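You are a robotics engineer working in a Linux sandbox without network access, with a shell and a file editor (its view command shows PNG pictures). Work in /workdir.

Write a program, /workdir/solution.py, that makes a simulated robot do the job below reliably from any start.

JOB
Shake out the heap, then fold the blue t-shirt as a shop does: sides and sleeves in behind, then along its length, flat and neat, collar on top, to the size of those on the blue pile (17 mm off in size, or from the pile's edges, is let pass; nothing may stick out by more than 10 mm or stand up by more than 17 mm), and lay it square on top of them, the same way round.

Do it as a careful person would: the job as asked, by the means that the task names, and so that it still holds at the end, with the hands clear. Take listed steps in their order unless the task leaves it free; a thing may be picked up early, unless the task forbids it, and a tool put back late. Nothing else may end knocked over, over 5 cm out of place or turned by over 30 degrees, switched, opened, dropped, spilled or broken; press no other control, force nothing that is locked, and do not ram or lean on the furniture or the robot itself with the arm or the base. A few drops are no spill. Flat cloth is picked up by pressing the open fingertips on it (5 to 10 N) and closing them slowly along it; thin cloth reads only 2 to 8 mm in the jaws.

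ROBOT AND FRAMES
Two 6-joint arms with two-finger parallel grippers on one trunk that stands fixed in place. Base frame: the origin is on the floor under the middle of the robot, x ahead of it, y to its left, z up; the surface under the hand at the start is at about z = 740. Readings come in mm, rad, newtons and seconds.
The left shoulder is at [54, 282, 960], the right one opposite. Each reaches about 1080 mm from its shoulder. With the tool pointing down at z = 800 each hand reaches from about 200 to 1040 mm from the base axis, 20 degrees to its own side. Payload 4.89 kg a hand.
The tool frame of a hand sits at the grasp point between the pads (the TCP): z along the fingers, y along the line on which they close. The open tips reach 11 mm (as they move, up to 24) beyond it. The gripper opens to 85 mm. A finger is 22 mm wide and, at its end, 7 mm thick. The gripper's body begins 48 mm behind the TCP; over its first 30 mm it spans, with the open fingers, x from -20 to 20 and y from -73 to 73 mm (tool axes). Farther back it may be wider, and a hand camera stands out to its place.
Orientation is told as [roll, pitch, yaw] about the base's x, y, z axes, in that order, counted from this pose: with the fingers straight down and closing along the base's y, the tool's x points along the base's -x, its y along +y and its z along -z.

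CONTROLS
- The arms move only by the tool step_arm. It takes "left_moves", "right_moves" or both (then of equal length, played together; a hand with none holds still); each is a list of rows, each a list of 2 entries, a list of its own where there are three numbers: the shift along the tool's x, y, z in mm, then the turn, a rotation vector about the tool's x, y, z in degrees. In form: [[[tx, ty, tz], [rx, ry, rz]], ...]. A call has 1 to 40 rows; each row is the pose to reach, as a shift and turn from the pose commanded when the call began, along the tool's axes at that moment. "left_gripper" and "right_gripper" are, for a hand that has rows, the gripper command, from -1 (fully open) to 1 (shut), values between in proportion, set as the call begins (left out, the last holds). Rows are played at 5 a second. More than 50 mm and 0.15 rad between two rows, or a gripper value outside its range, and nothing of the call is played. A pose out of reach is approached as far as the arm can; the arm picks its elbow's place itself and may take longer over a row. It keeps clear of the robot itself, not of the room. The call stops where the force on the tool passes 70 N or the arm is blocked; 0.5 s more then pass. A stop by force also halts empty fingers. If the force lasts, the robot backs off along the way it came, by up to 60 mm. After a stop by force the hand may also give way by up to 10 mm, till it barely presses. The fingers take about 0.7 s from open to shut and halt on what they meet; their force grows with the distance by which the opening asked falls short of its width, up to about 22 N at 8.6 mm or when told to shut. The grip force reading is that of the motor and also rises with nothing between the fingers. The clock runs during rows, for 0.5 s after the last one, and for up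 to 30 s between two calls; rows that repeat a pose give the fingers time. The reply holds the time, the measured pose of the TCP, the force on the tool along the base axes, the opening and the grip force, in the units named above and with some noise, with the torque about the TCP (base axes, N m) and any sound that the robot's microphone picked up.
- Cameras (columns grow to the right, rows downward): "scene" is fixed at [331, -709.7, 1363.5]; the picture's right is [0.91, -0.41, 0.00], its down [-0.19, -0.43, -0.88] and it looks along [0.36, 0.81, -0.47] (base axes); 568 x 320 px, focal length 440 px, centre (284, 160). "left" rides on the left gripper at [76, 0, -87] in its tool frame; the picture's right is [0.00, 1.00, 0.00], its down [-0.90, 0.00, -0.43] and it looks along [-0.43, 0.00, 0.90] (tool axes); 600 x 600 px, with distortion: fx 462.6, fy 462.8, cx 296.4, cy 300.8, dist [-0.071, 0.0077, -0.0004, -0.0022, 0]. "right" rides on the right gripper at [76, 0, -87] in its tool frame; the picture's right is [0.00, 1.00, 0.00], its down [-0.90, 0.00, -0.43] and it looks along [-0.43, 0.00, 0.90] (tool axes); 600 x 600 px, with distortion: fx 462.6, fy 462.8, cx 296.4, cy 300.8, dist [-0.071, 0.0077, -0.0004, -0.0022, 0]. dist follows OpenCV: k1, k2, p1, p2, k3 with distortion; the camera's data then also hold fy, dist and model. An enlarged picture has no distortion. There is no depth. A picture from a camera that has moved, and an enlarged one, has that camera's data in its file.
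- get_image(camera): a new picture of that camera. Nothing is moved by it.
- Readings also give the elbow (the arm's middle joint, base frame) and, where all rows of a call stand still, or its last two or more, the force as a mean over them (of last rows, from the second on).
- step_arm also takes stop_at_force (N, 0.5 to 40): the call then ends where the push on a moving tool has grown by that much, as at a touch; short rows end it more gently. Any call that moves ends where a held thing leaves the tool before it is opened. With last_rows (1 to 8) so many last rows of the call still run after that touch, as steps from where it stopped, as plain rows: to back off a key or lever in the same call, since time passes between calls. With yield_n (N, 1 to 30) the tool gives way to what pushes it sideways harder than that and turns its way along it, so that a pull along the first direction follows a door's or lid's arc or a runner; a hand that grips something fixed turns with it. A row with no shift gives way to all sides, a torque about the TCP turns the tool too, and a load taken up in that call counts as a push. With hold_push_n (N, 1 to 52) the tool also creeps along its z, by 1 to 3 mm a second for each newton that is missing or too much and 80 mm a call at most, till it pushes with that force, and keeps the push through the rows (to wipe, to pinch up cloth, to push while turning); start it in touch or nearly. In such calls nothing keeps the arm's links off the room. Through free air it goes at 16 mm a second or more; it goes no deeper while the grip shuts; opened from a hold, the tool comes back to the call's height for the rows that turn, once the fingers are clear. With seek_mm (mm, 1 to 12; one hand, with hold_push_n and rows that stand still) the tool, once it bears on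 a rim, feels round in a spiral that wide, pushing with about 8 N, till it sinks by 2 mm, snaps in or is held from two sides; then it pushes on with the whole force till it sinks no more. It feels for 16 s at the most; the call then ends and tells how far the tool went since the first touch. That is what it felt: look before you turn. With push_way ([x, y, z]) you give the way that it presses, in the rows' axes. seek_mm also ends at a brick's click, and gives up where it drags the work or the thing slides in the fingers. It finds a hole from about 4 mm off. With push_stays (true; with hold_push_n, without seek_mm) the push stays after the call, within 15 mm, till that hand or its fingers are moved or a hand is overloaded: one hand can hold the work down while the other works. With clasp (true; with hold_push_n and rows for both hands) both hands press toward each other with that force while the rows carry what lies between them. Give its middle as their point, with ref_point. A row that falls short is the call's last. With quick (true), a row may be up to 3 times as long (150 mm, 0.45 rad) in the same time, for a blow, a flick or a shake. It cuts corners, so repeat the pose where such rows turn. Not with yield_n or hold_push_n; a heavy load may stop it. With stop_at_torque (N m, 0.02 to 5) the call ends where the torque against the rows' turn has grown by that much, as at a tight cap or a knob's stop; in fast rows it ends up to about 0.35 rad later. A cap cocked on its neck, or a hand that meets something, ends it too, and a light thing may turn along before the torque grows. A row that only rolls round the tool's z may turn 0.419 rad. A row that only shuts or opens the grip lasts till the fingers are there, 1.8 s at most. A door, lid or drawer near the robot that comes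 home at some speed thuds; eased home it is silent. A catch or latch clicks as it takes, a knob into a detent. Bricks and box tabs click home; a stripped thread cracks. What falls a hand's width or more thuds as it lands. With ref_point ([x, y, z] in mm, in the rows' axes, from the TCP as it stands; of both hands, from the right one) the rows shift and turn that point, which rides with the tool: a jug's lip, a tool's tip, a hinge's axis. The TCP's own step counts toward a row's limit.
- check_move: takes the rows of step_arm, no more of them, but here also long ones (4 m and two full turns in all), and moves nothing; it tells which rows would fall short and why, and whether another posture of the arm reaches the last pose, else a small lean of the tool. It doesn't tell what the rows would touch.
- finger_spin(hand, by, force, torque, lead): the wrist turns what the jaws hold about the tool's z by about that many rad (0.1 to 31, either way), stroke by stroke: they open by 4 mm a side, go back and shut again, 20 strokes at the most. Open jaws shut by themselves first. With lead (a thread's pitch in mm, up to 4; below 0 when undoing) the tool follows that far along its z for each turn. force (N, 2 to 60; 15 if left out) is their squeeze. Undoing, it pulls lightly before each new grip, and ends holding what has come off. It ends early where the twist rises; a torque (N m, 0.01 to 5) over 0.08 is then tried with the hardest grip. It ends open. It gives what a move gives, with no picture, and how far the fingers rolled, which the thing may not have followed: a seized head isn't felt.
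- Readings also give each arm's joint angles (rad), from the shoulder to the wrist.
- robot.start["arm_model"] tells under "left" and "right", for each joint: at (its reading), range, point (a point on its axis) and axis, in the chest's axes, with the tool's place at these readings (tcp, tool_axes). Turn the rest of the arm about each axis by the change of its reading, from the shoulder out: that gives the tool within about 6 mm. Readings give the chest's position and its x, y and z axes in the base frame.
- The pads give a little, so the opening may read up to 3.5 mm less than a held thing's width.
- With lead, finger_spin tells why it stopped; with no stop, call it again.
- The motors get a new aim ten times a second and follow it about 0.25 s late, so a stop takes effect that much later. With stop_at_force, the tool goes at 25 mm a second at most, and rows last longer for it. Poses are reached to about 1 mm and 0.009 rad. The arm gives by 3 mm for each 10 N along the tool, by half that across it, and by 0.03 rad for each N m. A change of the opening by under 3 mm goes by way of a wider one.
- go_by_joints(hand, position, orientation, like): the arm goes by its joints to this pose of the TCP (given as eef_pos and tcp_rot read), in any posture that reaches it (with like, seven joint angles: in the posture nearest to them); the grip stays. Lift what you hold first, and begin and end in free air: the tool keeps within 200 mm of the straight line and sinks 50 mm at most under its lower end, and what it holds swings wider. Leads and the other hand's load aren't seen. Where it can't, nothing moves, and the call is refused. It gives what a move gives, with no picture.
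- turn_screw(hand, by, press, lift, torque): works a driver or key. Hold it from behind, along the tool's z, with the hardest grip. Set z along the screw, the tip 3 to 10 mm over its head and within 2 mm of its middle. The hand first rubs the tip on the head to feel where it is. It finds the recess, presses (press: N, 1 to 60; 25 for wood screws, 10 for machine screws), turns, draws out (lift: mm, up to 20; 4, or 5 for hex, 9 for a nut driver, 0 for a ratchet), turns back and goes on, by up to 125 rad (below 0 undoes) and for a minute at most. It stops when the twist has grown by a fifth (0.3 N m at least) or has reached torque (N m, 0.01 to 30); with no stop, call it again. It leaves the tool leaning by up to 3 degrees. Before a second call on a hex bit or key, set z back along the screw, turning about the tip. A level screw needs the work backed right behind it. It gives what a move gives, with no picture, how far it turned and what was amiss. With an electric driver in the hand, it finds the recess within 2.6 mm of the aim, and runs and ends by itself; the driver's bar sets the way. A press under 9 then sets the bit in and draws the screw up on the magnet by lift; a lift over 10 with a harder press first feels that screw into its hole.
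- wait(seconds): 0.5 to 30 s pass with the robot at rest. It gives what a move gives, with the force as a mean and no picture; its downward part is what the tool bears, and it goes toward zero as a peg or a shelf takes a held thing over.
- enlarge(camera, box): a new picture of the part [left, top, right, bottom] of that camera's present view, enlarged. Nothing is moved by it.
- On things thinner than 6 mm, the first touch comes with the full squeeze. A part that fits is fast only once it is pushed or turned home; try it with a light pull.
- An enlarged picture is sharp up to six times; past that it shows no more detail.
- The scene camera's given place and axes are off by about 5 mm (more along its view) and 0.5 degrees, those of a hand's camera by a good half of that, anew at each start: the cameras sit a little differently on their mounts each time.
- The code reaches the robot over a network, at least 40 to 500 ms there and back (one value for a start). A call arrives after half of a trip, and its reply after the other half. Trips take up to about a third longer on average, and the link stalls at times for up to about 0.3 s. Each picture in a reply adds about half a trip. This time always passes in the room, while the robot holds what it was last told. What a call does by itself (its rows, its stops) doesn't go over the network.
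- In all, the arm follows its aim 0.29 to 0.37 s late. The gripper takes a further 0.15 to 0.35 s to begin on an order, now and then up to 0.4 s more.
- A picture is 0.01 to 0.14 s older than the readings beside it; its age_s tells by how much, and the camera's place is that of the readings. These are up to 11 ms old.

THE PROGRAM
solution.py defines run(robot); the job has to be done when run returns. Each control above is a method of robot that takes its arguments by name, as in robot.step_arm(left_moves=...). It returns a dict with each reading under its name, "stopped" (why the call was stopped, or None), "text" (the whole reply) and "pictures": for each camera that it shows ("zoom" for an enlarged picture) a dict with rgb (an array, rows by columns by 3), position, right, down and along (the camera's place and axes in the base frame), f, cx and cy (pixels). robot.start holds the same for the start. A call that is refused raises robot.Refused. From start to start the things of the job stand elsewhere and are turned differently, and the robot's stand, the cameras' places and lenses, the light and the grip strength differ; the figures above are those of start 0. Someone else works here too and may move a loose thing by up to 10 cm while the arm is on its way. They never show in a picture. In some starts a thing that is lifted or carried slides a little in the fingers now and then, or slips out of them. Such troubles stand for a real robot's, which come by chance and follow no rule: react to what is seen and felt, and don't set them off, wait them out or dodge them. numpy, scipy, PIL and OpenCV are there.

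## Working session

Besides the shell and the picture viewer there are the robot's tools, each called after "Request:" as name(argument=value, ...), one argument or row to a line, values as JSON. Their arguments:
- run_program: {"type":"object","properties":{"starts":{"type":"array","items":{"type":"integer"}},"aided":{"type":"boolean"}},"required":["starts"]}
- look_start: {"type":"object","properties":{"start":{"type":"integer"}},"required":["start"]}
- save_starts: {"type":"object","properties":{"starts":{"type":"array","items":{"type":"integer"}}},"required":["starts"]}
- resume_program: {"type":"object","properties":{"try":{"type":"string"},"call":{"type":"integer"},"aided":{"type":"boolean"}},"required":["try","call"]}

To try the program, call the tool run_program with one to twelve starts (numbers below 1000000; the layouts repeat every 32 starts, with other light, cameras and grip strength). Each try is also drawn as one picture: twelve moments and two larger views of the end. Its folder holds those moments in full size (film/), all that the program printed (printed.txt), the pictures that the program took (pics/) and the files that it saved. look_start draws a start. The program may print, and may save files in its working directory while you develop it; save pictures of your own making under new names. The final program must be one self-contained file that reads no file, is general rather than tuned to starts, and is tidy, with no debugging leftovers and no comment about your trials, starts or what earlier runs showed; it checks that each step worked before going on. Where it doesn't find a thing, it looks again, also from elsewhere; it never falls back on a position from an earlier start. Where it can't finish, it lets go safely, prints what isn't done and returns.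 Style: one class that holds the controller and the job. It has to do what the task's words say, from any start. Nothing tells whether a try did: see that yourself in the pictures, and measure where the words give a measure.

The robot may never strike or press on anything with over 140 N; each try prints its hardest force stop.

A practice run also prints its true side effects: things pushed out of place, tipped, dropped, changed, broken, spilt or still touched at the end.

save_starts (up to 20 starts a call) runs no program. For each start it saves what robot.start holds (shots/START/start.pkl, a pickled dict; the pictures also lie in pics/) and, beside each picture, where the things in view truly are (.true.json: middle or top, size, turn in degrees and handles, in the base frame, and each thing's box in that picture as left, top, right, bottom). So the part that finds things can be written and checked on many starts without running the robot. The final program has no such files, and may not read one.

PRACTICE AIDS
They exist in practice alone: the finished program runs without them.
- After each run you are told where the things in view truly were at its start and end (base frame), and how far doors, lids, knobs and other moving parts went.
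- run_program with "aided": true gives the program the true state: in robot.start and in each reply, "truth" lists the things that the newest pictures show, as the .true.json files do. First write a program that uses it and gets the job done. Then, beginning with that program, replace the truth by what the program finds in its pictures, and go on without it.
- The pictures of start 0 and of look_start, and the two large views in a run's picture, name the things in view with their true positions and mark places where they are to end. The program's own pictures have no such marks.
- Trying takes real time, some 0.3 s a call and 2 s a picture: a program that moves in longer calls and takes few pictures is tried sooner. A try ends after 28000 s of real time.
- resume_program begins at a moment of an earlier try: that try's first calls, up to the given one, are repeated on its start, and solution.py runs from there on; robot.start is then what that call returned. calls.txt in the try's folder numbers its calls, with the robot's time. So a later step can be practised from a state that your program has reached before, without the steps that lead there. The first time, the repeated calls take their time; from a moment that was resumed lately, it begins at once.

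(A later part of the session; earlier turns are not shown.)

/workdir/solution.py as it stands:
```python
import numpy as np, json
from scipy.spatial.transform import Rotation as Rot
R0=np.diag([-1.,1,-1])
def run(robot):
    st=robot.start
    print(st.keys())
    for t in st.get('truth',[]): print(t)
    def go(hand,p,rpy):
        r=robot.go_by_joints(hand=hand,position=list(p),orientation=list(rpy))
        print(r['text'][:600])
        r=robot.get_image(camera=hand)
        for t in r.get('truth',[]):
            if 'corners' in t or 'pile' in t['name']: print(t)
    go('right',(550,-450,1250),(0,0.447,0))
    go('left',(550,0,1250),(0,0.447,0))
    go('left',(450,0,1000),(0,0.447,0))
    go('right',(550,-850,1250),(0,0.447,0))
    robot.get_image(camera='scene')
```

Request:
run_program(
  starts=[0],
  aided=true,
)

```text
start 0: the program crashed; ended at 2 s after 3 calls; force stops 0; side effects: none; picture: runs/003_start0/film.png
truly, at the start (base frame, mm): blue t-shirt middle [725.0, -27.0, 768.0], its own corners (two of the hem, then the upper outer ends) [[663.0, -6.0, 742.0], [687.0, -94.0, 742.0], [716.0, -123.0, 741.0], [686.0, 58.0, 741.0]], the middle of its top edge [824.0, -53.0, 742.0], 20% lying open; three-legged press stand middle [588.0, 325.0, 787.0], turned -90.0 degrees; brass press cap middle [574.0, 175.0, 757.0], turned 90.0 degrees; steel piston middle [659.0, 180.0, 755.0], turned 90.0 degrees; leaflet middle [833.0, 325.0, 873.0], turned -90.0 degrees; press crank middle [484.0, 176.0, 765.0], turned -90.0 degrees; threaded spindle middle [394.0, 200.0, 796.0], turned 90.0 degrees; brass thumb nut middle [474.0, 385.0, 747.0], turned 90.0 degrees; wide-holed die middle [394.0, 279.0, 763.0], turned 90.0 degrees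; rice dough roll middle [509.0, 480.0, 771.0], turned 90.0 degrees; fine-holed die middle [394.0, 361.0, 763.0], turned 90.0 degrees; wooden die board middle [394.0, 325.0, 758.0], turned -90.0 degrees; small steel saucer middle [509.0, 480.0, 745.0], turned 90.0 degrees; star die middle [394.0, 443.0, 763.0], turned 90.0 degrees; red tea towel middle [809.0, -341.0, 760.0], its own corners [[735.0, -352.0, 741.0], [830.0, -455.0, 741.0], [864.0, -275.0, 767.0], [818.0, -196.0, 741.0]], 19% lying open; tiffin fork middle [456.0, 618.0, 811.0], turned -90.0 degrees
truly, at the end (base frame, mm): blue t-shirt middle [725.0, -27.0, 768.0], its own corners (two of the hem, then the upper outer ends) [[663.0, -6.0, 742.0], [687.0, -94.0, 742.0], [716.0, -123.0, 741.0], [686.0, 58.0, 741.0]], the middle of its top edge [824.0, -53.0, 742.0], 20% lying open; three-legged press stand middle [588.0, 325.0, 787.0], turned -90.0 degrees; brass press cap middle [574.0, 175.0, 757.0], turned 90.0 degrees; steel piston middle [659.0, 180.0, 755.0], turned 90.0 degrees; leaflet middle [833.0, 325.0, 873.0], turned -90.0 degrees; press crank middle [484.0, 176.0, 765.0], turned -90.0 degrees; threaded spindle middle [394.0, 200.0, 796.0], turned 90.0 degrees; brass thumb nut middle [474.0, 385.0, 747.0], turned 90.0 degrees; wide-holed die middle [394.0, 279.0, 763.0], turned 90.0 degrees; rice dough roll middle [509.0, 480.0, 771.0], turned 90.0 degrees; fine-holed die middle [394.0, 361.0, 763.0], turned 90.0 degrees; wooden die board middle [394.0, 325.0, 758.0], turned -90.0 degrees; small steel saucer middle [509.0, 480.0, 745.0], turned 90.0 degrees; star die middle [394.0, 443.0, 763.0], turned 90.0 degrees; tiffin fork middle [456.0, 618.0, 811.0], turned -90.0 degrees; tiffin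 carrier lid middle [574.0, 610.0, 754.0], turned 90.0 degrees
394.0, 325.0, 758.0], 'size': [300.0, 60.0, 36.0], 'yaw': -90.0, 'tilt': 0, 'foot_top_z': [740.0, 776.0]}
{'name': 'small steel saucer', 'centre': [509.0, 480.0, 745.0], 'size': [86.0, 82.0, 10.0], 'yaw': 90.0, 'tilt': 0, 'foot_top_z': [740.0, 750.0]}
{'name': 'star die', 'centre': [394.0, 443.0, 763.0], 'size': [51.0, 51.0, 3.0], 'yaw': 90.0, 'tilt': 0, 'foot_top_z': [762.0, 765.0]}
{'name': 'red tea towel', 'centre': [809.0, -341.0, 760.0], 'corners': [[767.0, -450.0, 759.0], [822.0, -477.0, 757.0], [863.0, -201.0, 756.0], [818.0, -196.0, 741.0]], 'top_z': 794.0, 'own_corners': [[735.0, -352.0, 741.0], [830.0, -455.0, 741.0], [864.0, -275.0, 767.0], [818.0, -196.0, 741.0]], 'lies_open': 0.19}
{'name': 'tiffin fork', 'centre': [456.0, 618.0, 811.0], 'size': [3.0, 22.0, 130.0], 'yaw': -90.0, 'tilt': 2, 'foot_top_z': [746.0, 876.0]}
time_s: 2.0
left_eef_pos: [602.2, 261.2, 1020.7]
left_tcp_rot: [0.0, 0.0, 0.002]
left_ft_force: [0.1, 1.2, 0.3]
left_torque: [0.01, 0.01, -0.01]
left_grip_width: 85.4
left_finger_force: 0.0
left_joint angles: [0.045, 0.176, 0.0, 1.695, 1.871, 1.571, 0.047]
left_elbow: [133.0, 408.5, 1379.1]
right_eef_pos: [550.0, -449.5, 1250.2]
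right_tcp_rot: [0.002, 0.445, 0.005]
right_ft_force: [-0.4, -0.2, 0.3]
right_torque: [-0.04, -0.02, -0.01]
right_grip_width: 85.3
right_finger_force: 0.1
right_joint angles: [-0.278, 0.297, 0.0, 0.899, 0.764, 1.689, -0.255]
right_elbow: [178.9, -446.0, 1369.7]
chest po
{'name': 'blue t-shirt', 'centre': [725.0, -27.0, 768.0], 'corners': [[639.0, 56.0, 753.0], [704.0, -137.0, 751.0], [839.0, -82.0, 747.0], [735.0, 72.0, 778.0]], 'top_z': 813.0, 'own_corners': [[663.0, -6.0, 742.0], [687.0, -94.0, 742.0], [716.0, -123.0, 741.0], [686.0, 58.0, 741.0]], 'lies_open': 0.2, 'neck': [824.0, -53.0, 742.0]}
Traceback (most recent call last):
  File "solution.py", line 15, in run
    go('left',(550,0,1250),(0,0.447,0))
    ~~^^^^^^^^^^^^^^^^^^^^^^^^^^^^^^^^^
  File "solution.py", line 9, in go
    r=robot.go_by_joints(hand=hand,position=list(p),orientation=list(rpy))
Refused: it found no way there; nothing moved
```

```bash
cd /workdir; ls -R runs/003_start0; cat runs/003_start0/calls.txt; cat runs/003_start0/pics/*right.json
```

```text
runs/003_start0:
calls.txt
film
film.png
pics
printed.txt
solution.py

runs/003_start0/film:
00_0s.png
01_0s.png
02_0s.png
03_0s.png
04_0s.png
05_0s.png
06_2s.png
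07_2s.png
08_2s.png
09_2s.png
10_2s.png
11_2s.png

runs/003_start0/pics:
000_left.json
000_left.png
000_right.json
000_right.png
000_scene.json
000_scene.png
002_right.json
002_right.png
1 2.0 s go_by_joints
2 2.1 s get_image
{"position": [532.0, -389.1, 1189.0], "right": [-0.001, 1.0, -0.0015], "down": [0.9015, 0.0016, 0.4328], "along": [0.4328, -0.001, -0.9015], "f": 462.6, "cx": 296.4, "cy": 300.8, "fy": 462.8, "dist": [-0.071, 0.0077, -0.0004, -0.0022, 0], "model": "radial", "age_s": 0.041}{"position": [519.2, -449.8, 1360.7], "right": [-0.004, 1.0, 0.0017], "down": [1.0, 0.004, 0.0007], "along": [0.0007, 0.0017, -1.0], "f": 462.6, "cx": 296.4, "cy": 300.8, "fy": 462.8, "dist": [-0.071, 0.0077, -0.0004, -0.0022, 0], "model": "radial", "age_s": 0.025}
```

View /workdir/runs/003_start0/film.png

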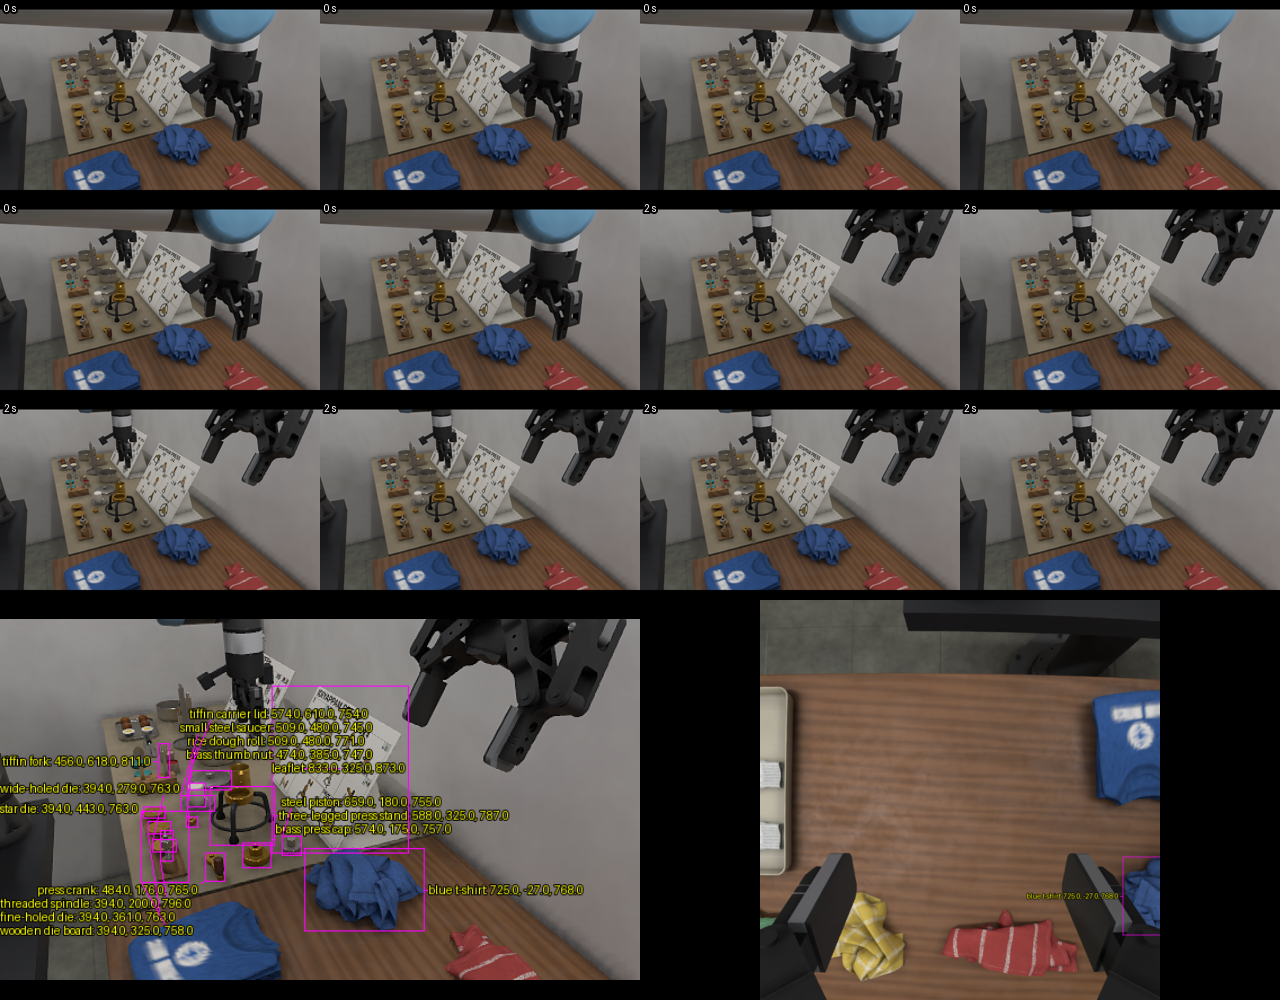

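```bash
mkdir -p /workdir/dev; cd /workdir; cat > dev/base.py <<'E'
import numpy as np, cv2, time, pickle
from scipy.spatial.transform import Rotation as Rot, Slerp
R0=np.diag([-1.,1,-1])
def rot(roll=0,pitch=0,yaw=0):
    return Rot.from_euler('xyz',[roll,pitch,yaw]).as_matrix()@R0
def V(*a): return np.array(a,float)
class B:
    def __init__(s,robot):
        s.r=robot; s.last=robot.start; s.truth={}; s.note(robot.start)
    def note(s,r):
        if 'left_eef_pos' in r: s.last=r
        for t in r.get('truth',[]): s.truth[t['name']]=t
        return r
    def pose(s,h):
        return np.array(s.last[h+'_eef_pos']),rot(*s.last[h+'_tcp_rot'])
    def show(s,tag=''):
        l=s.last
        print(tag,'t',l['time_s'],'stop',l['stopped'],*[f"{h[0]}: {l[h+'_eef_pos']} {l[h+'_tcp_rot']} F{l[h+'_ft_force']} w{l[h+'_grip_width']} g{l[h+'_finger_force']}" for h in('left','right')])
    def shirt(s,tag=''):
        t=s.truth.get('blue t-shirt'); print(tag,{k:v for k,v in t.items() if k not in('name','box')})
    def play(s,paths,grip=None,**kw):
        n=len(next(iter(paths.values())))
        for a in range(0,n,40):
            args=dict(kw)
            for h,path in paths.items():
                p0,Q=s.pose(h)
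                args[h+'_moves']=[[(Q.T@(p-p0)).tolist(),np.degrees(Rot.from_matrix(Q.T@R).as_rotvec()).tolist()] for p,R in path[a:a+40]]
                if grip and h in grip: args[h+'_gripper']=grip[h]
            r=s.note(s.r.step_arm(**args))
            if r['stopped']: print('STOPPED',r['stopped']); break
        return r
    def line(s,a,b,n):
        sl=Slerp([0,1],Rot.from_matrix([a[1],b[1]]))
        return [(a[0]+(b[0]-a[0])*t,sl(t).as_matrix()) for t in np.arange(1,n+1)/n]
    def via(s,way,step=45,turn=0.13,grip=None,hold=0,**kw):
        """way: {hand:[(p,R),...]} equal length"""
        cur={h:s.pose(h) for h in way}; paths={h:[] for h in way}
        for i in range(len(next(iter(way.values())))):
            tg={h:(cur[h][0] if way[h][i][0] is None else np.array(way[h][i][0],float),cur[h][1] if way[h][i][1] is None else way[h][i][1]) for h in way}
            st=step[i] if isinstance(step,(list,tuple)) else step
            n=max(1,*[int(np.ceil(max(np.linalg.norm(tg[h][0]-cur[h][0])/st,Rot.from_matrix(cur[h][1].T@tg[h][1]).magnitude()/turn))) for h in way])
            for h in way: paths[h]+=s.line(cur[h],tg[h],n)
            cur=tg
        for h in way: paths[h]+=[cur[h]]*hold
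        return s.play(paths,grip,**kw)
    def go(s,h,p=None,R=None,g=None,**kw):
        return s.via({h:[(p,R)]},grip=None if g is None else {h:g},**kw)
    def grip(s,h,g,n=1,**kw):
        hs=[h] if isinstance(h,str) else h
        return s.note(s.r.step_arm(**{x+'_moves':[[[0,0,0],[0,0,0]]]*n for x in hs},**{x+'_gripper':g for x in hs},**kw))
    def pic(s,c):
        r=s.note(s.r.get_image(camera=c)); return r['pictures'][c]
E
cat > dev/e1.py <<'E'
def run(robot):
    b=B(robot); t0=time.time()
    r=b.go('left',(450,150,1150),rot(0,0.2,-0.6)); print(r['text'],r['pictures'].keys(),time.time()-t0)
    b.pic('left')
    b.go('left',(450,300,1150),rot(0,0,-0.6))
    b.go('right',(450,-50,1000),rot(0,0.447,0)); b.show(); b.pic('right')
    b.go('right',(740,-27,950),rot(0,0.447,0)); b.show(); b.pic('right')
    print(time.time()-t0)
    b.go('right',(725,-27,840),rot(0,0,0)); b.show(); b.pic('right')
    r=b.go('right',(725,-27,770),step=15); b.show(); print(time.time()-t0)
    b.grip('right',1,5); b.show(); b.pic('right');print(time.time()-t0)
    b.go('right',(700,-100,1300)); b.show(); b.pic('scene'); b.shirt();print(time.time()-t0)
    b.go('right',(550,-350,1300)); b.show();print(time.time()-t0)
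    b.go('left',(450,200,1100),rot(0,-1.1,-1.4)); b.show(); b.pic('left'); b.shirt();print(time.time()-t0)
E
cat dev/base.py dev/e1.py > solution.py
```

```text
(no output)
```

Request:
run_program(
  starts=[0],
  aided=true,
)

```text
start 0: the program ran to its end; ended at 26 s after 17 calls; force stops 0; side effects: school tee is still touched; picture: runs/004_start0/film.png
truly, at the start (base frame, mm): blue t-shirt middle [725.0, -27.0, 768.0], its own corners (two of the hem, then the upper outer ends) [[663.0, -6.0, 742.0], [687.0, -94.0, 742.0], [716.0, -123.0, 741.0], [686.0, 58.0, 741.0]], the middle of its top edge [824.0, -53.0, 742.0], 20% lying open; three-legged press stand middle [588.0, 325.0, 787.0], turned -90.0 degrees; brass press cap middle [574.0, 175.0, 757.0], turned 90.0 degrees; steel piston middle [659.0, 180.0, 755.0], turned 90.0 degrees; leaflet middle [833.0, 325.0, 873.0], turned -90.0 degrees; press crank middle [484.0, 176.0, 765.0], turned -90.0 degrees; threaded spindle middle [394.0, 200.0, 796.0], turned 90.0 degrees; brass thumb nut middle [474.0, 385.0, 747.0], turned 90.0 degrees; wide-holed die middle [394.0, 279.0, 763.0], turned 90.0 degrees; rice dough roll middle [509.0, 480.0, 771.0], turned 90.0 degrees; fine-holed die middle [394.0, 361.0, 763.0], turned 90.0 degrees; wooden die board middle [394.0, 325.0, 758.0], turned -90.0 degrees; small steel saucer middle [509.0, 480.0, 745.0], turned 90.0 degrees; star die middle [394.0, 443.0, 763.0], turned 90.0 degrees; red tea towel middle [809.0, -341.0, 760.0], its own corners [[735.0, -352.0, 741.0], [830.0, -455.0, 741.0], [864.0, -275.0, 767.0], [818.0, -196.0, 741.0]], 19% lying open; tiffin fork middle [456.0, 618.0, 811.0], turned -90.0 degrees
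truly, at the end (base frame, mm): blue t-shirt middle [548.0, -348.0, 1253.0], its own corners (two of the hem, then the upper outer ends) [[507.0, -317.0, 1224.0], [514.0, -384.0, 1227.0], [548.0, -416.0, 1189.0], [494.0, -313.0, 1145.0]], the middle of its top edge [620.0, -391.0, 1181.0], 15% lying open; threaded spindle middle [394.0, 200.0, 796.0], turned 90.0 degrees; press crank middle [484.0, 176.0, 765.0], turned -90.0 degrees; wide-holed die middle [394.0, 279.0, 763.0], turned 90.0 degrees; three-legged press stand middle [588.0, 325.0, 787.0], turned -90.0 degrees; brass press cap middle [574.0, 175.0, 757.0], turned 90.0 degrees; wooden die board middle [394.0, 325.0, 758.0], turned -90.0 degrees; fine-holed die middle [394.0, 361.0, 763.0], turned 90.0 degrees; brass thumb nut middle [474.0, 385.0, 747.0], turned 90.0 degrees; steel piston middle [659.0, 180.0, 755.0], turned 90.0 degrees; star die middle [394.0, 443.0, 763.0], turned 90.0 degrees; rice dough roll middle [509.0, 480.0, 771.0], turned 90.0 degrees; folded blue t-shirt middle [406.0, -86.0, 771.0], turned -83.0 degrees; folded blue t-shirt middle [418.0, -76.0, 750.0], turned -85.0 degrees
3
right_finger_force: 0.1
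right_joint angles: [-0.19, 0.098, 0.0, 1.571, 1.669, 1.573, -0.192]
right_elbow: [102.3, -422.4, 1382.7]
left joints allow a turn about the tool's z of: [2.793, -3.316]
chest position: [-0.0, -0.2, 960.1]
chest axes: [[1.0, 0.0, 0.0], [0.0, 1.0, 0.0001], [0.0, -0.0001, 1.0]] dict_keys([]) 1.2685163021087646
 t 6.4 stop None l: [450.2, 299.9, 1149.6] [-0.005, 0.0, -0.6] F[-0.4, 0.3, -0.3] w85.4 g0.0 r: [450.7, -49.6, 999.9] [-0.004, 0.445, -0.006] F[-0.4, 0.2, 0.0] w85.3 g0.1
 t 8.9 stop None l: [450.0, 299.9, 1149.7] [-0.005, -0.002, -0.6] F[-0.3, -0.1, -0.7] w85.4 g0.1 r: [738.8, -26.1, 951.2] [0.002, 0.443, 0.005] F[-0.4, 0.1, 0.3] w85.3 g0.0
9.81290340423584
 t 10.8 stop None l: [450.1, 299.8, 1149.6] [-0.007, -0.002, -0.6] F[0.7, 0.3, 0.2] w85.4 g0.0 r: [724.4, -27.2, 839.7] [0.004, 0.005, -0.002] F[0.2, -0.6, 0.2] w85.3 g0.1
 t 12.8 stop None l: [450.1, 299.8, 1149.7] [-0.007, -0.002, -0.6] F[-0.1, -0.4, 0.4] w85.4 g0.0 r: [725.6, -26.7, 770.2] [0.004, 0.002, -0.002] F[0.4, 0.2, 2.0] w85.3 g0.2
19.200584411621094
 t 16.6 stop None l: [449.9, 299.8, 1149.7] [-0.007, -0.002, -0.6] F[0.3, 0.5, 0.3] w85.4 g0.1 r: [726.2, -26.4, 775.7] [0.005, -0.003, 0.002] F[1.2, -0.5, 14.0] w21.3 g20.6
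74.07053279876709
 t 20.1 stop None l: [450.1, 299.8, 1149.7] [-0.007, -0.002, -0.6] F[0.1, 0.2, -0.6] w85.4 g0.0 r: [704.1, -96.1, 1263.1] [0.004, 0.0, 0.004] F[0.5, 0.2, -0.2] w18.7 g21.1
 {'centre': [704.0, -96.0, 1218.0], 'corners': [[607.0, -104.0, 1231.0], [712.0, -182.0, 1168.0], [798.0, -109.0, 1216.0], [619.0, -24.0, 1190.0]], 'top_z': 1281.0, 'own_corners': [[663.0, -65.0, 1189.0], [670.0, -133.0, 1193.0], [704.0, -165.0, 1156.0], [649.0, -63.0, 1111.0]], 'lies_open': 0.14, 'neck': [777.0, -141.0, 1148.0]}
120.07751512527466
 t 22.7 stop None l: [450.4, 299.6, 1149.7] [-0.007, -0.002, -0.6] F[0.0, 0.7, 1.3] w85.4 g0.1 r: [548.6, -347.7, 1297.5] [0.004, 0.0, -0.003] F[-0.4, 0.4, -0.4] w18.7 g21.6
148.13072514533997
 t 25.7 stop None l: [450.3, 201.3, 1099.3] [0.005, -1.096, -1.403] F[0.9, 0.0, -0.5] w85.4 g0.0 r: [548.8, -347.6, 1297.5] [0.004, 0.0, -0.003] F[-0.5, 0.4, -0.6] w18.7 g21.1
 {'centre': [548.0, -348.0, 1253.0], 'corners': [[451.0, -355.0, 1266.0], [556.0, -433.0, 1202.0], [643.0, -361.0, 1250.0], [463.0, -276.0, 1225.0]], 'top_z': 1315.0, 'own_corners': [[507.0, -317.0, 1224.0], [514.0, -384.0, 1227.0], [548.0, -416.0, 1189.0], [493.0, -314.0, 1145.0]], 'lies_open': 0.14, 'neck': [620.0, -391.0, 1181.0]}
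189.74904656410217
```

```bash
cd /workdir; d=$(ls -d runs/* | tail -1); cat $d/printed.txt; ls $d/pics
```

```text
time_s: 1.9
left_eef_pos: [449.5, 150.1, 1150.0]
left_tcp_rot: [0.004, 0.199, -0.599]
left_ft_force: [-0.4, 0.4, -0.1]
left_torque: [-0.02, -0.01, -0.01]
left_grip_width: 85.4
left_finger_force: 0.1
left_joint angles: [0.347, 0.035, 0.0, 1.482, 1.325, 1.623, -0.248]
left_elbow: [70.5, 407.1, 1385.3]
right_eef_pos: [607.7, -389.5, 1102.8]
right_tcp_rot: [-0.002, 0.0, 0.002]
right_ft_force: [-0.7, 0.1, -0.3]
right_torque: [-0.02, -0.03, 0.01]
right_grip_width: 85.3
right_finger_force: 0.1
right_joint angles: [-0.19, 0.098, 0.0, 1.571, 1.669, 1.573, -0.192]
right_elbow: [102.3, -422.4, 1382.7]
left joints allow a turn about the tool's z of: [2.793, -3.316]
chest position: [-0.0, -0.2, 960.1]
chest axes: [[1.0, 0.0, 0.0], [0.0, 1.0, 0.0001], [0.0, -0.0001, 1.0]] dict_keys([]) 1.2685163021087646
 t 6.4 stop None l: [450.2, 299.9, 1149.6] [-0.005, 0.0, -0.6] F[-0.4, 0.3, -0.3] w85.4 g0.0 r: [450.7, -49.6, 999.9] [-0.004, 0.445, -0.006] F[-0.4, 0.2, 0.0] w85.3 g0.1
 t 8.9 stop None l: [450.0, 299.9, 1149.7] [-0.005, -0.002, -0.6] F[-0.3, -0.1, -0.7] w85.4 g0.1 r: [738.8, -26.1, 951.2] [0.002, 0.443, 0.005] F[-0.4, 0.1, 0.3] w85.3 g0.0
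9.81290340423584
 t 10.8 stop None l: [450.1, 299.8, 1149.6] [-0.007, -0.002, -0.6] F[0.7, 0.3, 0.2] w85.4 g0.0 r: [724.4, -27.2, 839.7] [0.004, 0.005, -0.002] F[0.2, -0.6, 0.2] w85.3 g0.1
 t 12.8 stop None l: [450.1, 299.8, 1149.7] [-0.007, -0.002, -0.6] F[-0.1, -0.4, 0.4] w85.4 g0.0 r: [725.6, -26.7, 770.2] [0.004, 0.002, -0.002] F[0.4, 0.2, 2.0] w85.3 g0.2
19.200584411621094
 t 16.6 stop None l: [449.9, 299.8, 1149.7] [-0.007, -0.002, -0.6] F[0.3, 0.5, 0.3] w85.4 g0.1 r: [726.2, -26.4, 775.7] [0.005, -0.003, 0.002] F[1.2, -0.5, 14.0] w21.3 g20.6
74.07053279876709
 t 20.1 stop None l: [450.1, 299.8, 1149.7] [-0.007, -0.002, -0.6] F[0.1, 0.2, -0.6] w85.4 g0.0 r: [704.1, -96.1, 1263.1] [0.004, 0.0, 0.004] F[0.5, 0.2, -0.2] w18.7 g21.1
 {'centre': [704.0, -96.0, 1218.0], 'corners': [[607.0, -104.0, 1231.0], [712.0, -182.0, 1168.0], [798.0, -109.0, 1216.0], [619.0, -24.0, 1190.0]], 'top_z': 1281.0, 'own_corners': [[663.0, -65.0, 1189.0], [670.0, -133.0, 1193.0], [704.0, -165.0, 1156.0], [649.0, -63.0, 1111.0]], 'lies_open': 0.14, 'neck': [777.0, -141.0, 1148.0]}
120.07751512527466
 t 22.7 stop None l: [450.4, 299.6, 1149.7] [-0.007, -0.002, -0.6] F[0.0, 0.7, 1.3] w85.4 g0.1 r: [548.6, -347.7, 1297.5] [0.004, 0.0, -0.003] F[-0.4, 0.4, -0.4] w18.7 g21.6
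148.13072514533997
 t 25.7 stop None l: [450.3, 201.3, 1099.3] [0.005, -1.096, -1.403] F[0.9, 0.0, -0.5] w85.4 g0.0 r: [548.8, -347.6, 1297.5] [0.004, 0.0, -0.003] F[-0.5, 0.4, -0.6] w18.7 g21.1
 {'centre': [548.0, -348.0, 1253.0], 'corners': [[451.0, -355.0, 1266.0], [556.0, -433.0, 1202.0], [643.0, -361.0, 1250.0], [463.0, -276.0, 1225.0]], 'top_z': 1315.0, 'own_corners': [[507.0, -317.0, 1224.0], [514.0, -384.0, 1227.0], [548.0, -416.0, 1189.0], [493.0, -314.0, 1145.0]], 'lies_open': 0.14, 'neck': [620.0, -391.0, 1181.0]}
189.74904656410217
000_left.json
000_left.png
000_right.json
000_right.png
000_scene.json
000_scene.png
002_left.json
002_left.png
006_right.json
006_right.png
008_right.json
008_right.png
010_right.json
010_right.png
014_right.json
014_right.png
017_scene.json
017_scene.png
021_left.json
021_left.png
```

```bash
cd /workdir; cat > dev/mont.py <<'E'
import sys,cv2,numpy as np,glob,os
# mont.py out cols size files...
out,cols,size=sys.argv[1],int(sys.argv[2]),int(sys.argv[3])
ims=[]
for f in sys.argv[4:]:
    im=cv2.imread(f); s=size/max(im.shape[:2]); im=cv2.resize(im,None,fx=s,fy=s,interpolation=cv2.INTER_AREA)
    cv2.putText(im,os.path.basename(f)[:-4],(4,16),0,0.55,(0,255,255),1); ims.append(im)
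rows=[]
for i in range(0,len(ims),cols):
    r=ims[i:i+cols]; h=max(x.shape[0] for x in r); row=np.zeros((h,size*cols,3),np.uint8)
    for j,x in enumerate(r): row[:x.shape[0],j*size:j*size+x.shape[1]]=x[:,:size]
    rows.append(row)
cv2.imwrite(out,np.vstack(rows))
E
d=runs/004_start0/pics; python3 dev/mont.py view/a.png 3 600 $d/002_left.png $d/006_right.png $d/008_right.png $d/014_right.png $d/017_scene.png $d/021_left.png; cat runs/004_start0/calls.txt
```

```text
1 1.9 s step_arm
2 2.1 s get_image
3 3.8 s step_arm
4 6.4 s step_arm
5 6.5 s get_image
6 8.9 s step_arm
7 9.0 s get_image
8 10.8 s step_arm
9 10.9 s get_image
10 12.8 s step_arm
11 16.6 s step_arm
12 16.8 s get_image
13 20.1 s step_arm
14 20.3 s get_image
15 22.7 s step_arm
16 25.7 s step_arm
17 25.8 s get_image
```

View /workdir/view/a.png

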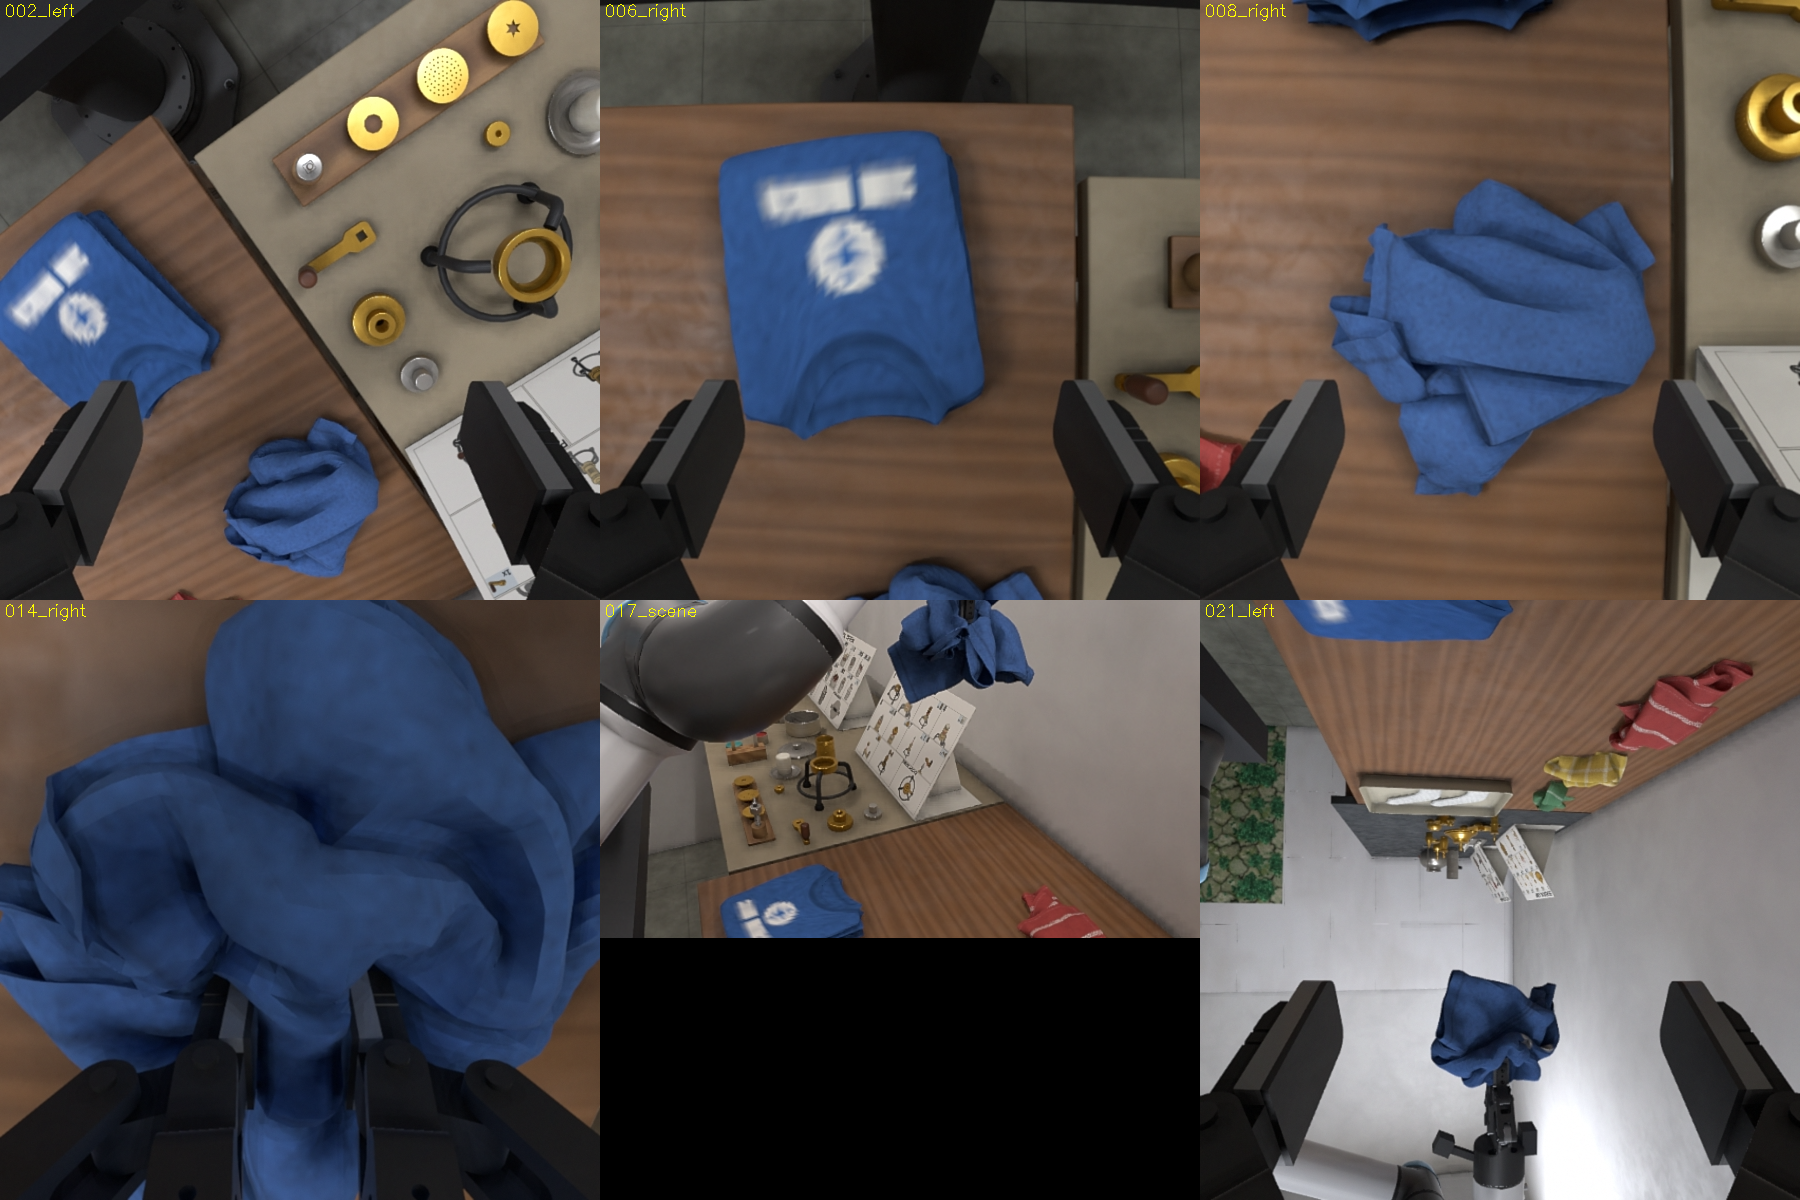

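```bash
cd /workdir; which gcc g++ cc clang tcc rustc go; python3 -c "import numba" ; python3 -c "import matplotlib"; python3 -c "import sklearn"; python3 -c "import skimage"; python3 --version
cat > dev/e2.py <<'E'
def run(robot):
    b=B(robot); t0=time.time()
    def T(tag): b.show(tag+' real %.0f'%(time.time()-t0))
    t=b.truth['blue t-shirt']; c=np.array(t['centre']); oc=np.array(t['own_corners'])
    leaf=b.truth.get('leaflet',{}).get('centre',[783,475])
    off=V(leaf[0]-833,leaf[1]-325,0)
    P={}; R={}
    for h,k in(('left',3),('right',2)):
        d=(c-oc[k])[:2]; d/=np.linalg.norm(d)
        P[h]=V(*(oc[k][:2]+d*8),0)
        R[h]=rot(0,0,0)
    P['left'][0]+=8; P['right'][0]-=5
    R['left']=rot(0,0,np.pi/2-0.3); R['right']=rot(0,0,-np.pi/2)
    R['left']=rot(0,0,-np.pi/2); R['right']=rot(0,0,np.pi/2)
    b.via({h:[(P[h]+V(0,0,1000),R[h]),(P[h]+V(0,0,800),R[h])] for h in P},grip={h:0.0 for h in P}); T('above')
    b.pic('left');b.pic('right')
    b.via({h:[(P[h]+V(0,0,764),R[h])] for h in P},step=20); T('near')
    b.play({h:[b.pose(h)]*3 for h in P},hold_push_n=6); T('push')
    b.play({h:[b.pose(h)]*3 for h in P},grip={h:1 for h in P},hold_push_n=6); T('shut')
    b.pic('left');b.pic('right')
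    m=(P['left']+P['right'])/2
    b.via({h:[(P[h]+V(0,0,900),None),(m+V(-100,s*130-50,1200),None)] for h,s in(('left',1),('right',-1))}); T('up'); b.shirt(); b.pic('scene')
    m=V(550,-200,0)+off
    b.via({h:[(m+V(0,s*190,1250),None)] for h,s in(('left',1),('right',-1))}); T('spread'); b.pic('scene'); b.shirt()
    b.pic('left');b.pic('right')
E
cat dev/base.py dev/e2.py > solution.py
```

```text
Python 3.13.15
which: no gcc in (/usr/local/sbin:/usr/local/bin:/usr/sbin:/usr/bin:/sbin:/bin)
which: no g++ in (/usr/local/sbin:/usr/local/bin:/usr/sbin:/usr/bin:/sbin:/bin)
which: no cc in (/usr/local/sbin:/usr/local/bin:/usr/sbin:/usr/bin:/sbin:/bin)
which: no clang in (/usr/local/sbin:/usr/local/bin:/usr/sbin:/usr/bin:/sbin:/bin)
which: no tcc in (/usr/local/sbin:/usr/local/bin:/usr/sbin:/usr/bin:/sbin:/bin)
which: no rustc in (/usr/local/sbin:/usr/local/bin:/usr/sbin:/usr/bin:/sbin:/bin)
which: no go in (/usr/local/sbin:/usr/local/bin:/usr/sbin:/usr/bin:/sbin:/bin)
Traceback (most recent call last):
  File "<string>", line 1, in <module>
    import numba
ModuleNotFoundError: No module named 'numba'
Traceback (most recent call last):
  File "<string>", line 1, in <module>
    import matplotlib
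ModuleNotFoundError: No module named 'matplotlib'
Traceback (most recent call last):
  File "<string>", line 1, in <module>
    import sklearn
ModuleNotFoundError: No module named 'sklearn'
Traceback (most recent call last):
  File "<string>", line 1, in <module>
    import skimage
ModuleNotFoundError: No module named 'skimage'
```

Request:
run_program(
  starts=[6,14,15],
  aided=true,
)

```text
start 6: the program ran to its end; ended at 17 s after 14 calls; force stops 0; side effects: school tee is still touched; picture: runs/005_start6/film.png
truly, at the start (base frame, mm): blue t-shirt middle [707.0, 97.0, 768.0], its own corners (two of the hem, then the upper outer ends) [[644.0, 115.0, 742.0], [673.0, 28.0, 742.0], [704.0, 1.0, 741.0], [663.0, 179.0, 741.0]], the middle of its top edge [807.0, 77.0, 742.0], 20% lying open; red tea towel middle [759.0, -192.0, 760.0], its own corners [[685.0, -202.0, 741.0], [780.0, -305.0, 741.0], [814.0, -125.0, 767.0], [768.0, -46.0, 741.0]], 19% lying open; brass press cap middle [524.0, 325.0, 757.0], turned 90.0 degrees; threaded spindle middle [344.0, 350.0, 796.0], turned 90.0 degrees; press crank middle [434.0, 326.0, 765.0], turned -90.0 degrees; three-legged press stand middle [538.0, 475.0, 787.0], turned -90.0 degrees; steel piston middle [609.0, 330.0, 755.0], turned 90.0 degrees; wide-holed die middle [344.0, 429.0, 763.0], turned 90.0 degrees; yellow napkin middle [752.0, -477.0, 760.0], its own corners [[736.0, -408.0, 741.0], [795.0, -505.0, 741.0], [793.0, -566.0, 741.0], [668.0, -453.0, 741.0]], 23% lying open; leaflet middle [783.0, 475.0, 873.0], turned -90.0 degrees; folded blue t-shirt middle [363.0, 32.0, 771.0], turned -89.0 degrees; wooden die board middle [344.0, 475.0, 758.0], turned -90.0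 degrees; brass thumb nut middle [424.0, 535.0, 747.0], turned 90.0 degrees; fine-holed die middle [344.0, 511.0, 763.0], turned 90.0 degrees; folded blue t-shirt middle [373.0, 36.0, 750.0], turned -92.0 degrees
truly, at the end (base frame, mm): blue t-shirt middle [487.0, 34.0, 1162.0], its own corners (two of the hem, then the upper outer ends) [[480.0, 106.0, 1066.0], [468.0, 57.0, 1083.0], [499.0, -232.0, 1234.0], [478.0, 146.0, 980.0]], the middle of its top edge [500.0, -60.0, 1093.0], 15% lying open
above real 5 t 4.4 stop None l: [673.3, 172.7, 799.8] [0.002, 0.0, -1.571] F[0.5, 0.6, 0.0] w42.6 g0.1 r: [698.9, 8.5, 796.9] [0.002, -0.002, 1.569] F[-0.2, -0.2, -0.4] w43.0 g0.0
near real 20 t 5.9 stop None l: [677.8, 172.3, 768.5] [0.005, -0.002, -1.571] F[-0.9, -0.3, 10.5] w43.3 g1.7 r: [698.3, 7.6, 766.0] [0.0, -0.002, 1.569] F[0.4, 0.2, 1.0] w43.0 g0.4
push real 39 t 8.3 stop None l: [677.1, 172.5, 769.2] [0.004, 0.0, -1.571] F[-1.0, 0.5, 7.2] w42.8 g0.9 r: [699.6, 7.9, 764.0] [-0.012, 0.005, 1.569] F[-0.2, 0.7, 5.9] w42.8 g1.2
shut real 66 t 11.2 stop None l: [678.1, 172.3, 771.3] [0.0, 0.0, -1.571] F[0.7, -0.6, 4.9] w4.4 g37.7 r: [700.1, 7.7, 766.4] [-0.008, -0.002, 1.569] F[1.2, 1.3, 6.5] w3.1 g38.3
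up real 95 t 14.4 stop None l: [588.4, 173.4, 1199.3] [-0.005, -0.002, -1.572] F[0.0, -3.8, -1.3] w4.4 g38.2 r: [588.4, -90.7, 1192.9] [-0.003, -0.002, 1.569] F[1.0, 4.4, 0.1] w3.1 g37.7
 {'centre': [579.0, 107.0, 1123.0], 'corners': [[514.0, 207.0, 1121.0], [587.0, -109.0, 1172.0], [601.0, -99.0, 1171.0], [606.0, 211.0, 1109.0]], 'top_z': 1204.0, 'own_corners': [[542.0, 153.0, 1017.0], [572.0, 74.0, 1048.0], [589.0, -92.0, 1171.0], [575.0, 222.0, 1153.0]], 'lies_open': 0.16, 'neck': [596.0, 64.0, 994.0]}
spread real 113 t 16.3 stop None l: [497.8, 131.8, 1249.5] [-0.004, -0.026, -1.574] F[0.0, -25.3, 0.4] w3.8 g38.0 r: [499.5, -231.8, 1255.9] [-0.002, -0.022, 1.572] F[-0.5, 24.4, -1.8] w3.1 g37.7
 {'centre': [480.0, 35.0, 1162.0], 'corners': [[430.0, 179.0, 1079.0], [498.0, -249.0, 1235.0], [500.0, -248.0, 1242.0], [499.0, 140.0, 1230.0]], 'top_z': 1253.0, 'own_corners': [[458.0, 103.0, 1067.0], [461.0, 58.0, 1083.0], [499.0, -232.0, 1234.0], [446.0, 152.0, 983.0]], 'lies_open': 0.13, 'neck': [498.0, -56.0, 1091.0]}

start 14: the program ran to its end; ended at 19 s after 14 calls; force stops 0; side effects: school tee is still touched; picture: runs/005_start14/film.png
truly, at the start (base frame, mm): blue t-shirt middle [755.0, 112.0, 768.0], its own corners (two of the hem, then the upper outer ends) [[693.0, 132.0, 742.0], [718.0, 44.0, 742.0], [748.0, 16.0, 741.0], [714.0, 196.0, 741.0]], the middle of its top edge [854.0, 89.0, 742.0], 21% lying open; three-legged press stand middle [638.0, 475.0, 787.0], turned -90.0 degrees; brass press cap middle [624.0, 325.0, 757.0], turned 90.0 degrees; steel piston middle [709.0, 330.0, 755.0], turned 90.0 degrees; press crank middle [534.0, 326.0, 765.0], turned -90.0 degrees; leaflet middle [883.0, 475.0, 873.0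], turned -90.0 degrees; brass thumb nut middle [524.0, 535.0, 747.0], turned 90.0 degrees; small steel saucer middle [559.0, 630.0, 745.0], turned 90.0 degrees; folded blue t-shirt middle [474.0, 84.0, 771.0], turned -104.0 degrees; folded blue t-shirt middle [484.0, 84.0, 750.0], turned -107.0 degrees
truly, at the end (base frame, mm): blue t-shirt middle [584.0, 27.0, 1161.0], its own corners (two of the hem, then the upper outer ends) [[571.0, 99.0, 1069.0], [570.0, 53.0, 1088.0], [600.0, -236.0, 1221.0], [570.0, 132.0, 987.0]], the middle of its top edge [598.0, -60.0, 1087.0], 15% lying open
above real 6 t 4.4 stop None l: [726.2, 190.6, 800.9] [0.002, 0.0, -1.571] F[0.5, 0.0, 1.0] w42.6 g0.0 r: [740.6, 24.1, 800.8] [-0.002, 0.0, 1.573] F[-0.4, 0.2, 0.9] w42.9 g0.1
near real 22 t 6.1 stop None l: [725.9, 189.4, 768.6] [0.007, 0.0, -1.571] F[-1.0, 0.9, 8.9] w43.4 g1.4 r: [745.0, 23.6, 764.6] [-0.007, -0.001, 1.573] F[-0.3, 0.5, 3.7] w43.1 g0.3
push real 32 t 7.5 stop None l: [725.7, 189.3, 769.0] [0.006, 0.0, -1.571] F[-0.2, 0.2, 6.3] w43.1 g0.3 r: [745.0, 23.5, 764.4] [-0.01, -0.003, 1.573] F[0.4, 1.1, 4.6] w43.1 g0.4
shut real 75 t 12.3 stop None l: [726.8, 189.1, 770.9] [0.006, -0.002, -1.571] F[1.8, -1.1, 5.9] w4.1 g37.3 r: [745.6, 23.7, 767.1] [-0.007, -0.005, 1.565] F[1.9, -0.2, 5.9] w2.7 g36.5
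up real 109 t 15.8 stop None l: [637.4, 186.1, 1198.7] [-0.002, -0.004, -1.571] F[0.4, -2.5, 0.0] w4.1 g36.9 r: [639.6, -71.0, 1199.8] [-0.002, -0.003, 1.566] F[-0.4, 2.5, -0.8] w2.7 g36.6
 {'centre': [625.0, 118.0, 1103.0], 'corners': [[556.0, 219.0, 1023.0], [639.0, -90.0, 1179.0], [648.0, -86.0, 1180.0], [639.0, 206.0, 1181.0]], 'top_z': 1204.0, 'own_corners': [[588.0, 164.0, 1018.0], [631.0, 81.0, 1048.0], [640.0, -73.0, 1173.0], [589.0, 204.0, 942.0]], 'lies_open': 0.16, 'neck': [627.0, 66.0, 984.0]}
spread real 126 t 17.8 stop None l: [598.4, 130.8, 1248.1] [-0.002, -0.032, -1.576] F[-0.2, -28.6, -0.9] w4.1 g36.6 r: [599.6, -234.2, 1247.6] [0.004, -0.03, 1.573] F[-0.1, 29.0, -0.6] w2.7 g36.9
 {'centre': [583.0, 28.0, 1161.0], 'corners': [[532.0, 158.0, 1073.0], [599.0, -253.0, 1225.0], [608.0, -245.0, 1223.0], [597.0, 137.0, 1233.0]], 'top_z': 1255.0, 'own_corners': [[573.0, 103.0, 1069.0], [572.0, 52.0, 1088.0], [599.0, -236.0, 1221.0], [557.0, 133.0, 989.0]], 'lies_open': 0.15, 'neck': [594.0, -60.0, 1087.0]}

start 15: the program ran to its end; ended at 15 s after 14 calls; force stops 0; side effects: school tee is still touched; picture: runs/005_start15/film.png
truly, at the start (base frame, mm): blue t-shirt middle [733.0, 114.0, 768.0], its own corners (two of the hem, then the upper outer ends) [[669.0, 129.0, 742.0], [701.0, 43.0, 742.0], [732.0, 17.0, 741.0], [686.0, 194.0, 741.0]], the middle of its top edge [833.0, 97.0, 742.0], 20% lying open; three-legged press stand middle [588.0, 475.0, 787.0], turned -90.0 degrees; folded blue t-shirt middle [436.0, -43.0, 771.0], turned -89.0 degrees; threaded spindle middle [394.0, 350.0, 796.0], turned 90.0 degrees; brass press cap middle [574.0, 325.0, 757.0], turned 90.0 degrees; folded blue t-shirt middle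 [446.0, -39.0, 750.0], turned -92.0 degrees; press crank middle [484.0, 326.0, 765.0], turned -90.0 degrees; wide-holed die middle [394.0, 429.0, 763.0], turned 90.0 degrees; steel piston middle [659.0, 330.0, 755.0], turned 90.0 degrees; brass thumb nut middle [474.0, 535.0, 747.0], turned 90.0 degrees; fine-holed die middle [394.0, 511.0, 763.0], turned 90.0 degrees; red tea towel middle [809.0, -192.0, 760.0], its own corners [[735.0, -202.0, 741.0], [830.0, -305.0, 741.0], [864.0, -125.0, 767.0], [818.0, -46.0, 741.0]], 19% lying open; wooden die board middle [394.0, 475.0, 758.0], turned -90.0 degrees; leaflet middle [833.0, 475.0, 873.0], turned -90.0 degrees; rice dough roll middle [509.0, 630.0, 771.0], turned 90.0 degrees; star die middle [394.0, 593.0, 763.0], turned 90.0 degrees
truly, at the end (base frame, mm): blue t-shirt middle [560.0, -195.0, 980.0], its own corners (two of the hem, then the upper outer ends) [[577.0, -164.0, 753.0], [530.0, -174.0, 919.0], [540.0, -246.0, 1226.0], [556.0, -198.0, 772.0]], the middle of its top edge [511.0, -137.0, 1020.0], 10% lying open
above real 7 t 4.5 stop None l: [696.8, 184.7, 799.3] [0.002, 0.003, -1.575] F[0.8, 0.2, -0.3] w42.4 g0.0 r: [727.1, 26.0, 799.4] [0.004, 0.0, 1.567] F[0.4, 0.1, -0.3] w42.4 g0.1
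near real 19 t 5.7 stop None l: [699.7, 187.9, 768.0] [0.005, -0.007, -1.565] F[0.0, -1.4, 9.9] w44.0 g1.9 r: [727.6, 23.5, 765.0] [-0.006, 0.0, 1.576] F[-0.5, 0.3, 1.2] w42.4 g0.1
push real 30 t 7.0 stop None l: [699.0, 188.1, 768.6] [0.003, -0.007, -1.565] F[-0.2, -1.5, 5.9] w42.9 g1.2 r: [728.2, 23.7, 763.6] [-0.012, -0.002, 1.574] F[0.1, -0.8, 6.9] w43.2 g1.1
shut real 56 t 9.6 stop None l: [698.7, 188.1, 771.8] [0.002, 0.0, -1.564] F[0.7, 0.8, 5.0] w5.9 g11.1 r: [728.0, 24.2, 766.6] [-0.005, -0.003, 1.574] F[1.1, 0.8, 5.8] w3.2 g20.0
up real 88 t 12.8 stop None l: [611.1, 187.1, 1199.3] [-0.004, -0.002, -1.566] F[0.3, -3.0, -0.9] w4.8 g20.0 r: [614.3, -76.5, 1193.1] [0.0, -0.004, 1.574] F[0.1, 1.3, -0.9] w3.2 g19.7
 {'centre': [603.0, 112.0, 1129.0], 'corners': [[533.0, 196.0, 1135.0], [613.0, -95.0, 1171.0], [638.0, -83.0, 1162.0], [633.0, 213.0, 1102.0]], 'top_z': 1200.0, 'own_corners': [[557.0, 138.0, 1024.0], [580.0, 98.0, 1070.0], [611.0, -83.0, 1160.0], [571.0, 206.0, 1148.0]], 'lies_open': 0.16, 'neck': [613.0, 78.0, 992.0]}
STOPPED stopped in row 5 (left hand): the held thing left the tool; the commanded pose is now the measured one
spread real 111 t 15.0 stop stopped in row 5 (left hand): the held thing left the tool; the commanded pose is now the measured one l: [551.3, 141.0, 1249.6] [-0.002, -0.002, -1.566] F[-0.4, 0.6, 0.0] w0.0 g15.8 r: [548.3, -238.3, 1253.1] [-0.003, 0.0, 1.576] F[0.6, -0.6, -0.9] w3.2 g19.5
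 {'centre': [560.0, -285.0, 991.0], 'corners': [[458.0, -247.0, 1065.0], [590.0, -417.0, 814.0], [653.0, -308.0, 853.0], [554.0, -201.0, 1203.0]], 'top_z': 1245.0, 'own_corners': [[563.0, -303.0, 760.0], [525.0, -303.0, 931.0], [540.0, -246.0, 1227.0], [589.0, -396.0, 814.0]], 'lies_open': 0.15, 'neck': [475.0, -269.0, 1017.0]}
```

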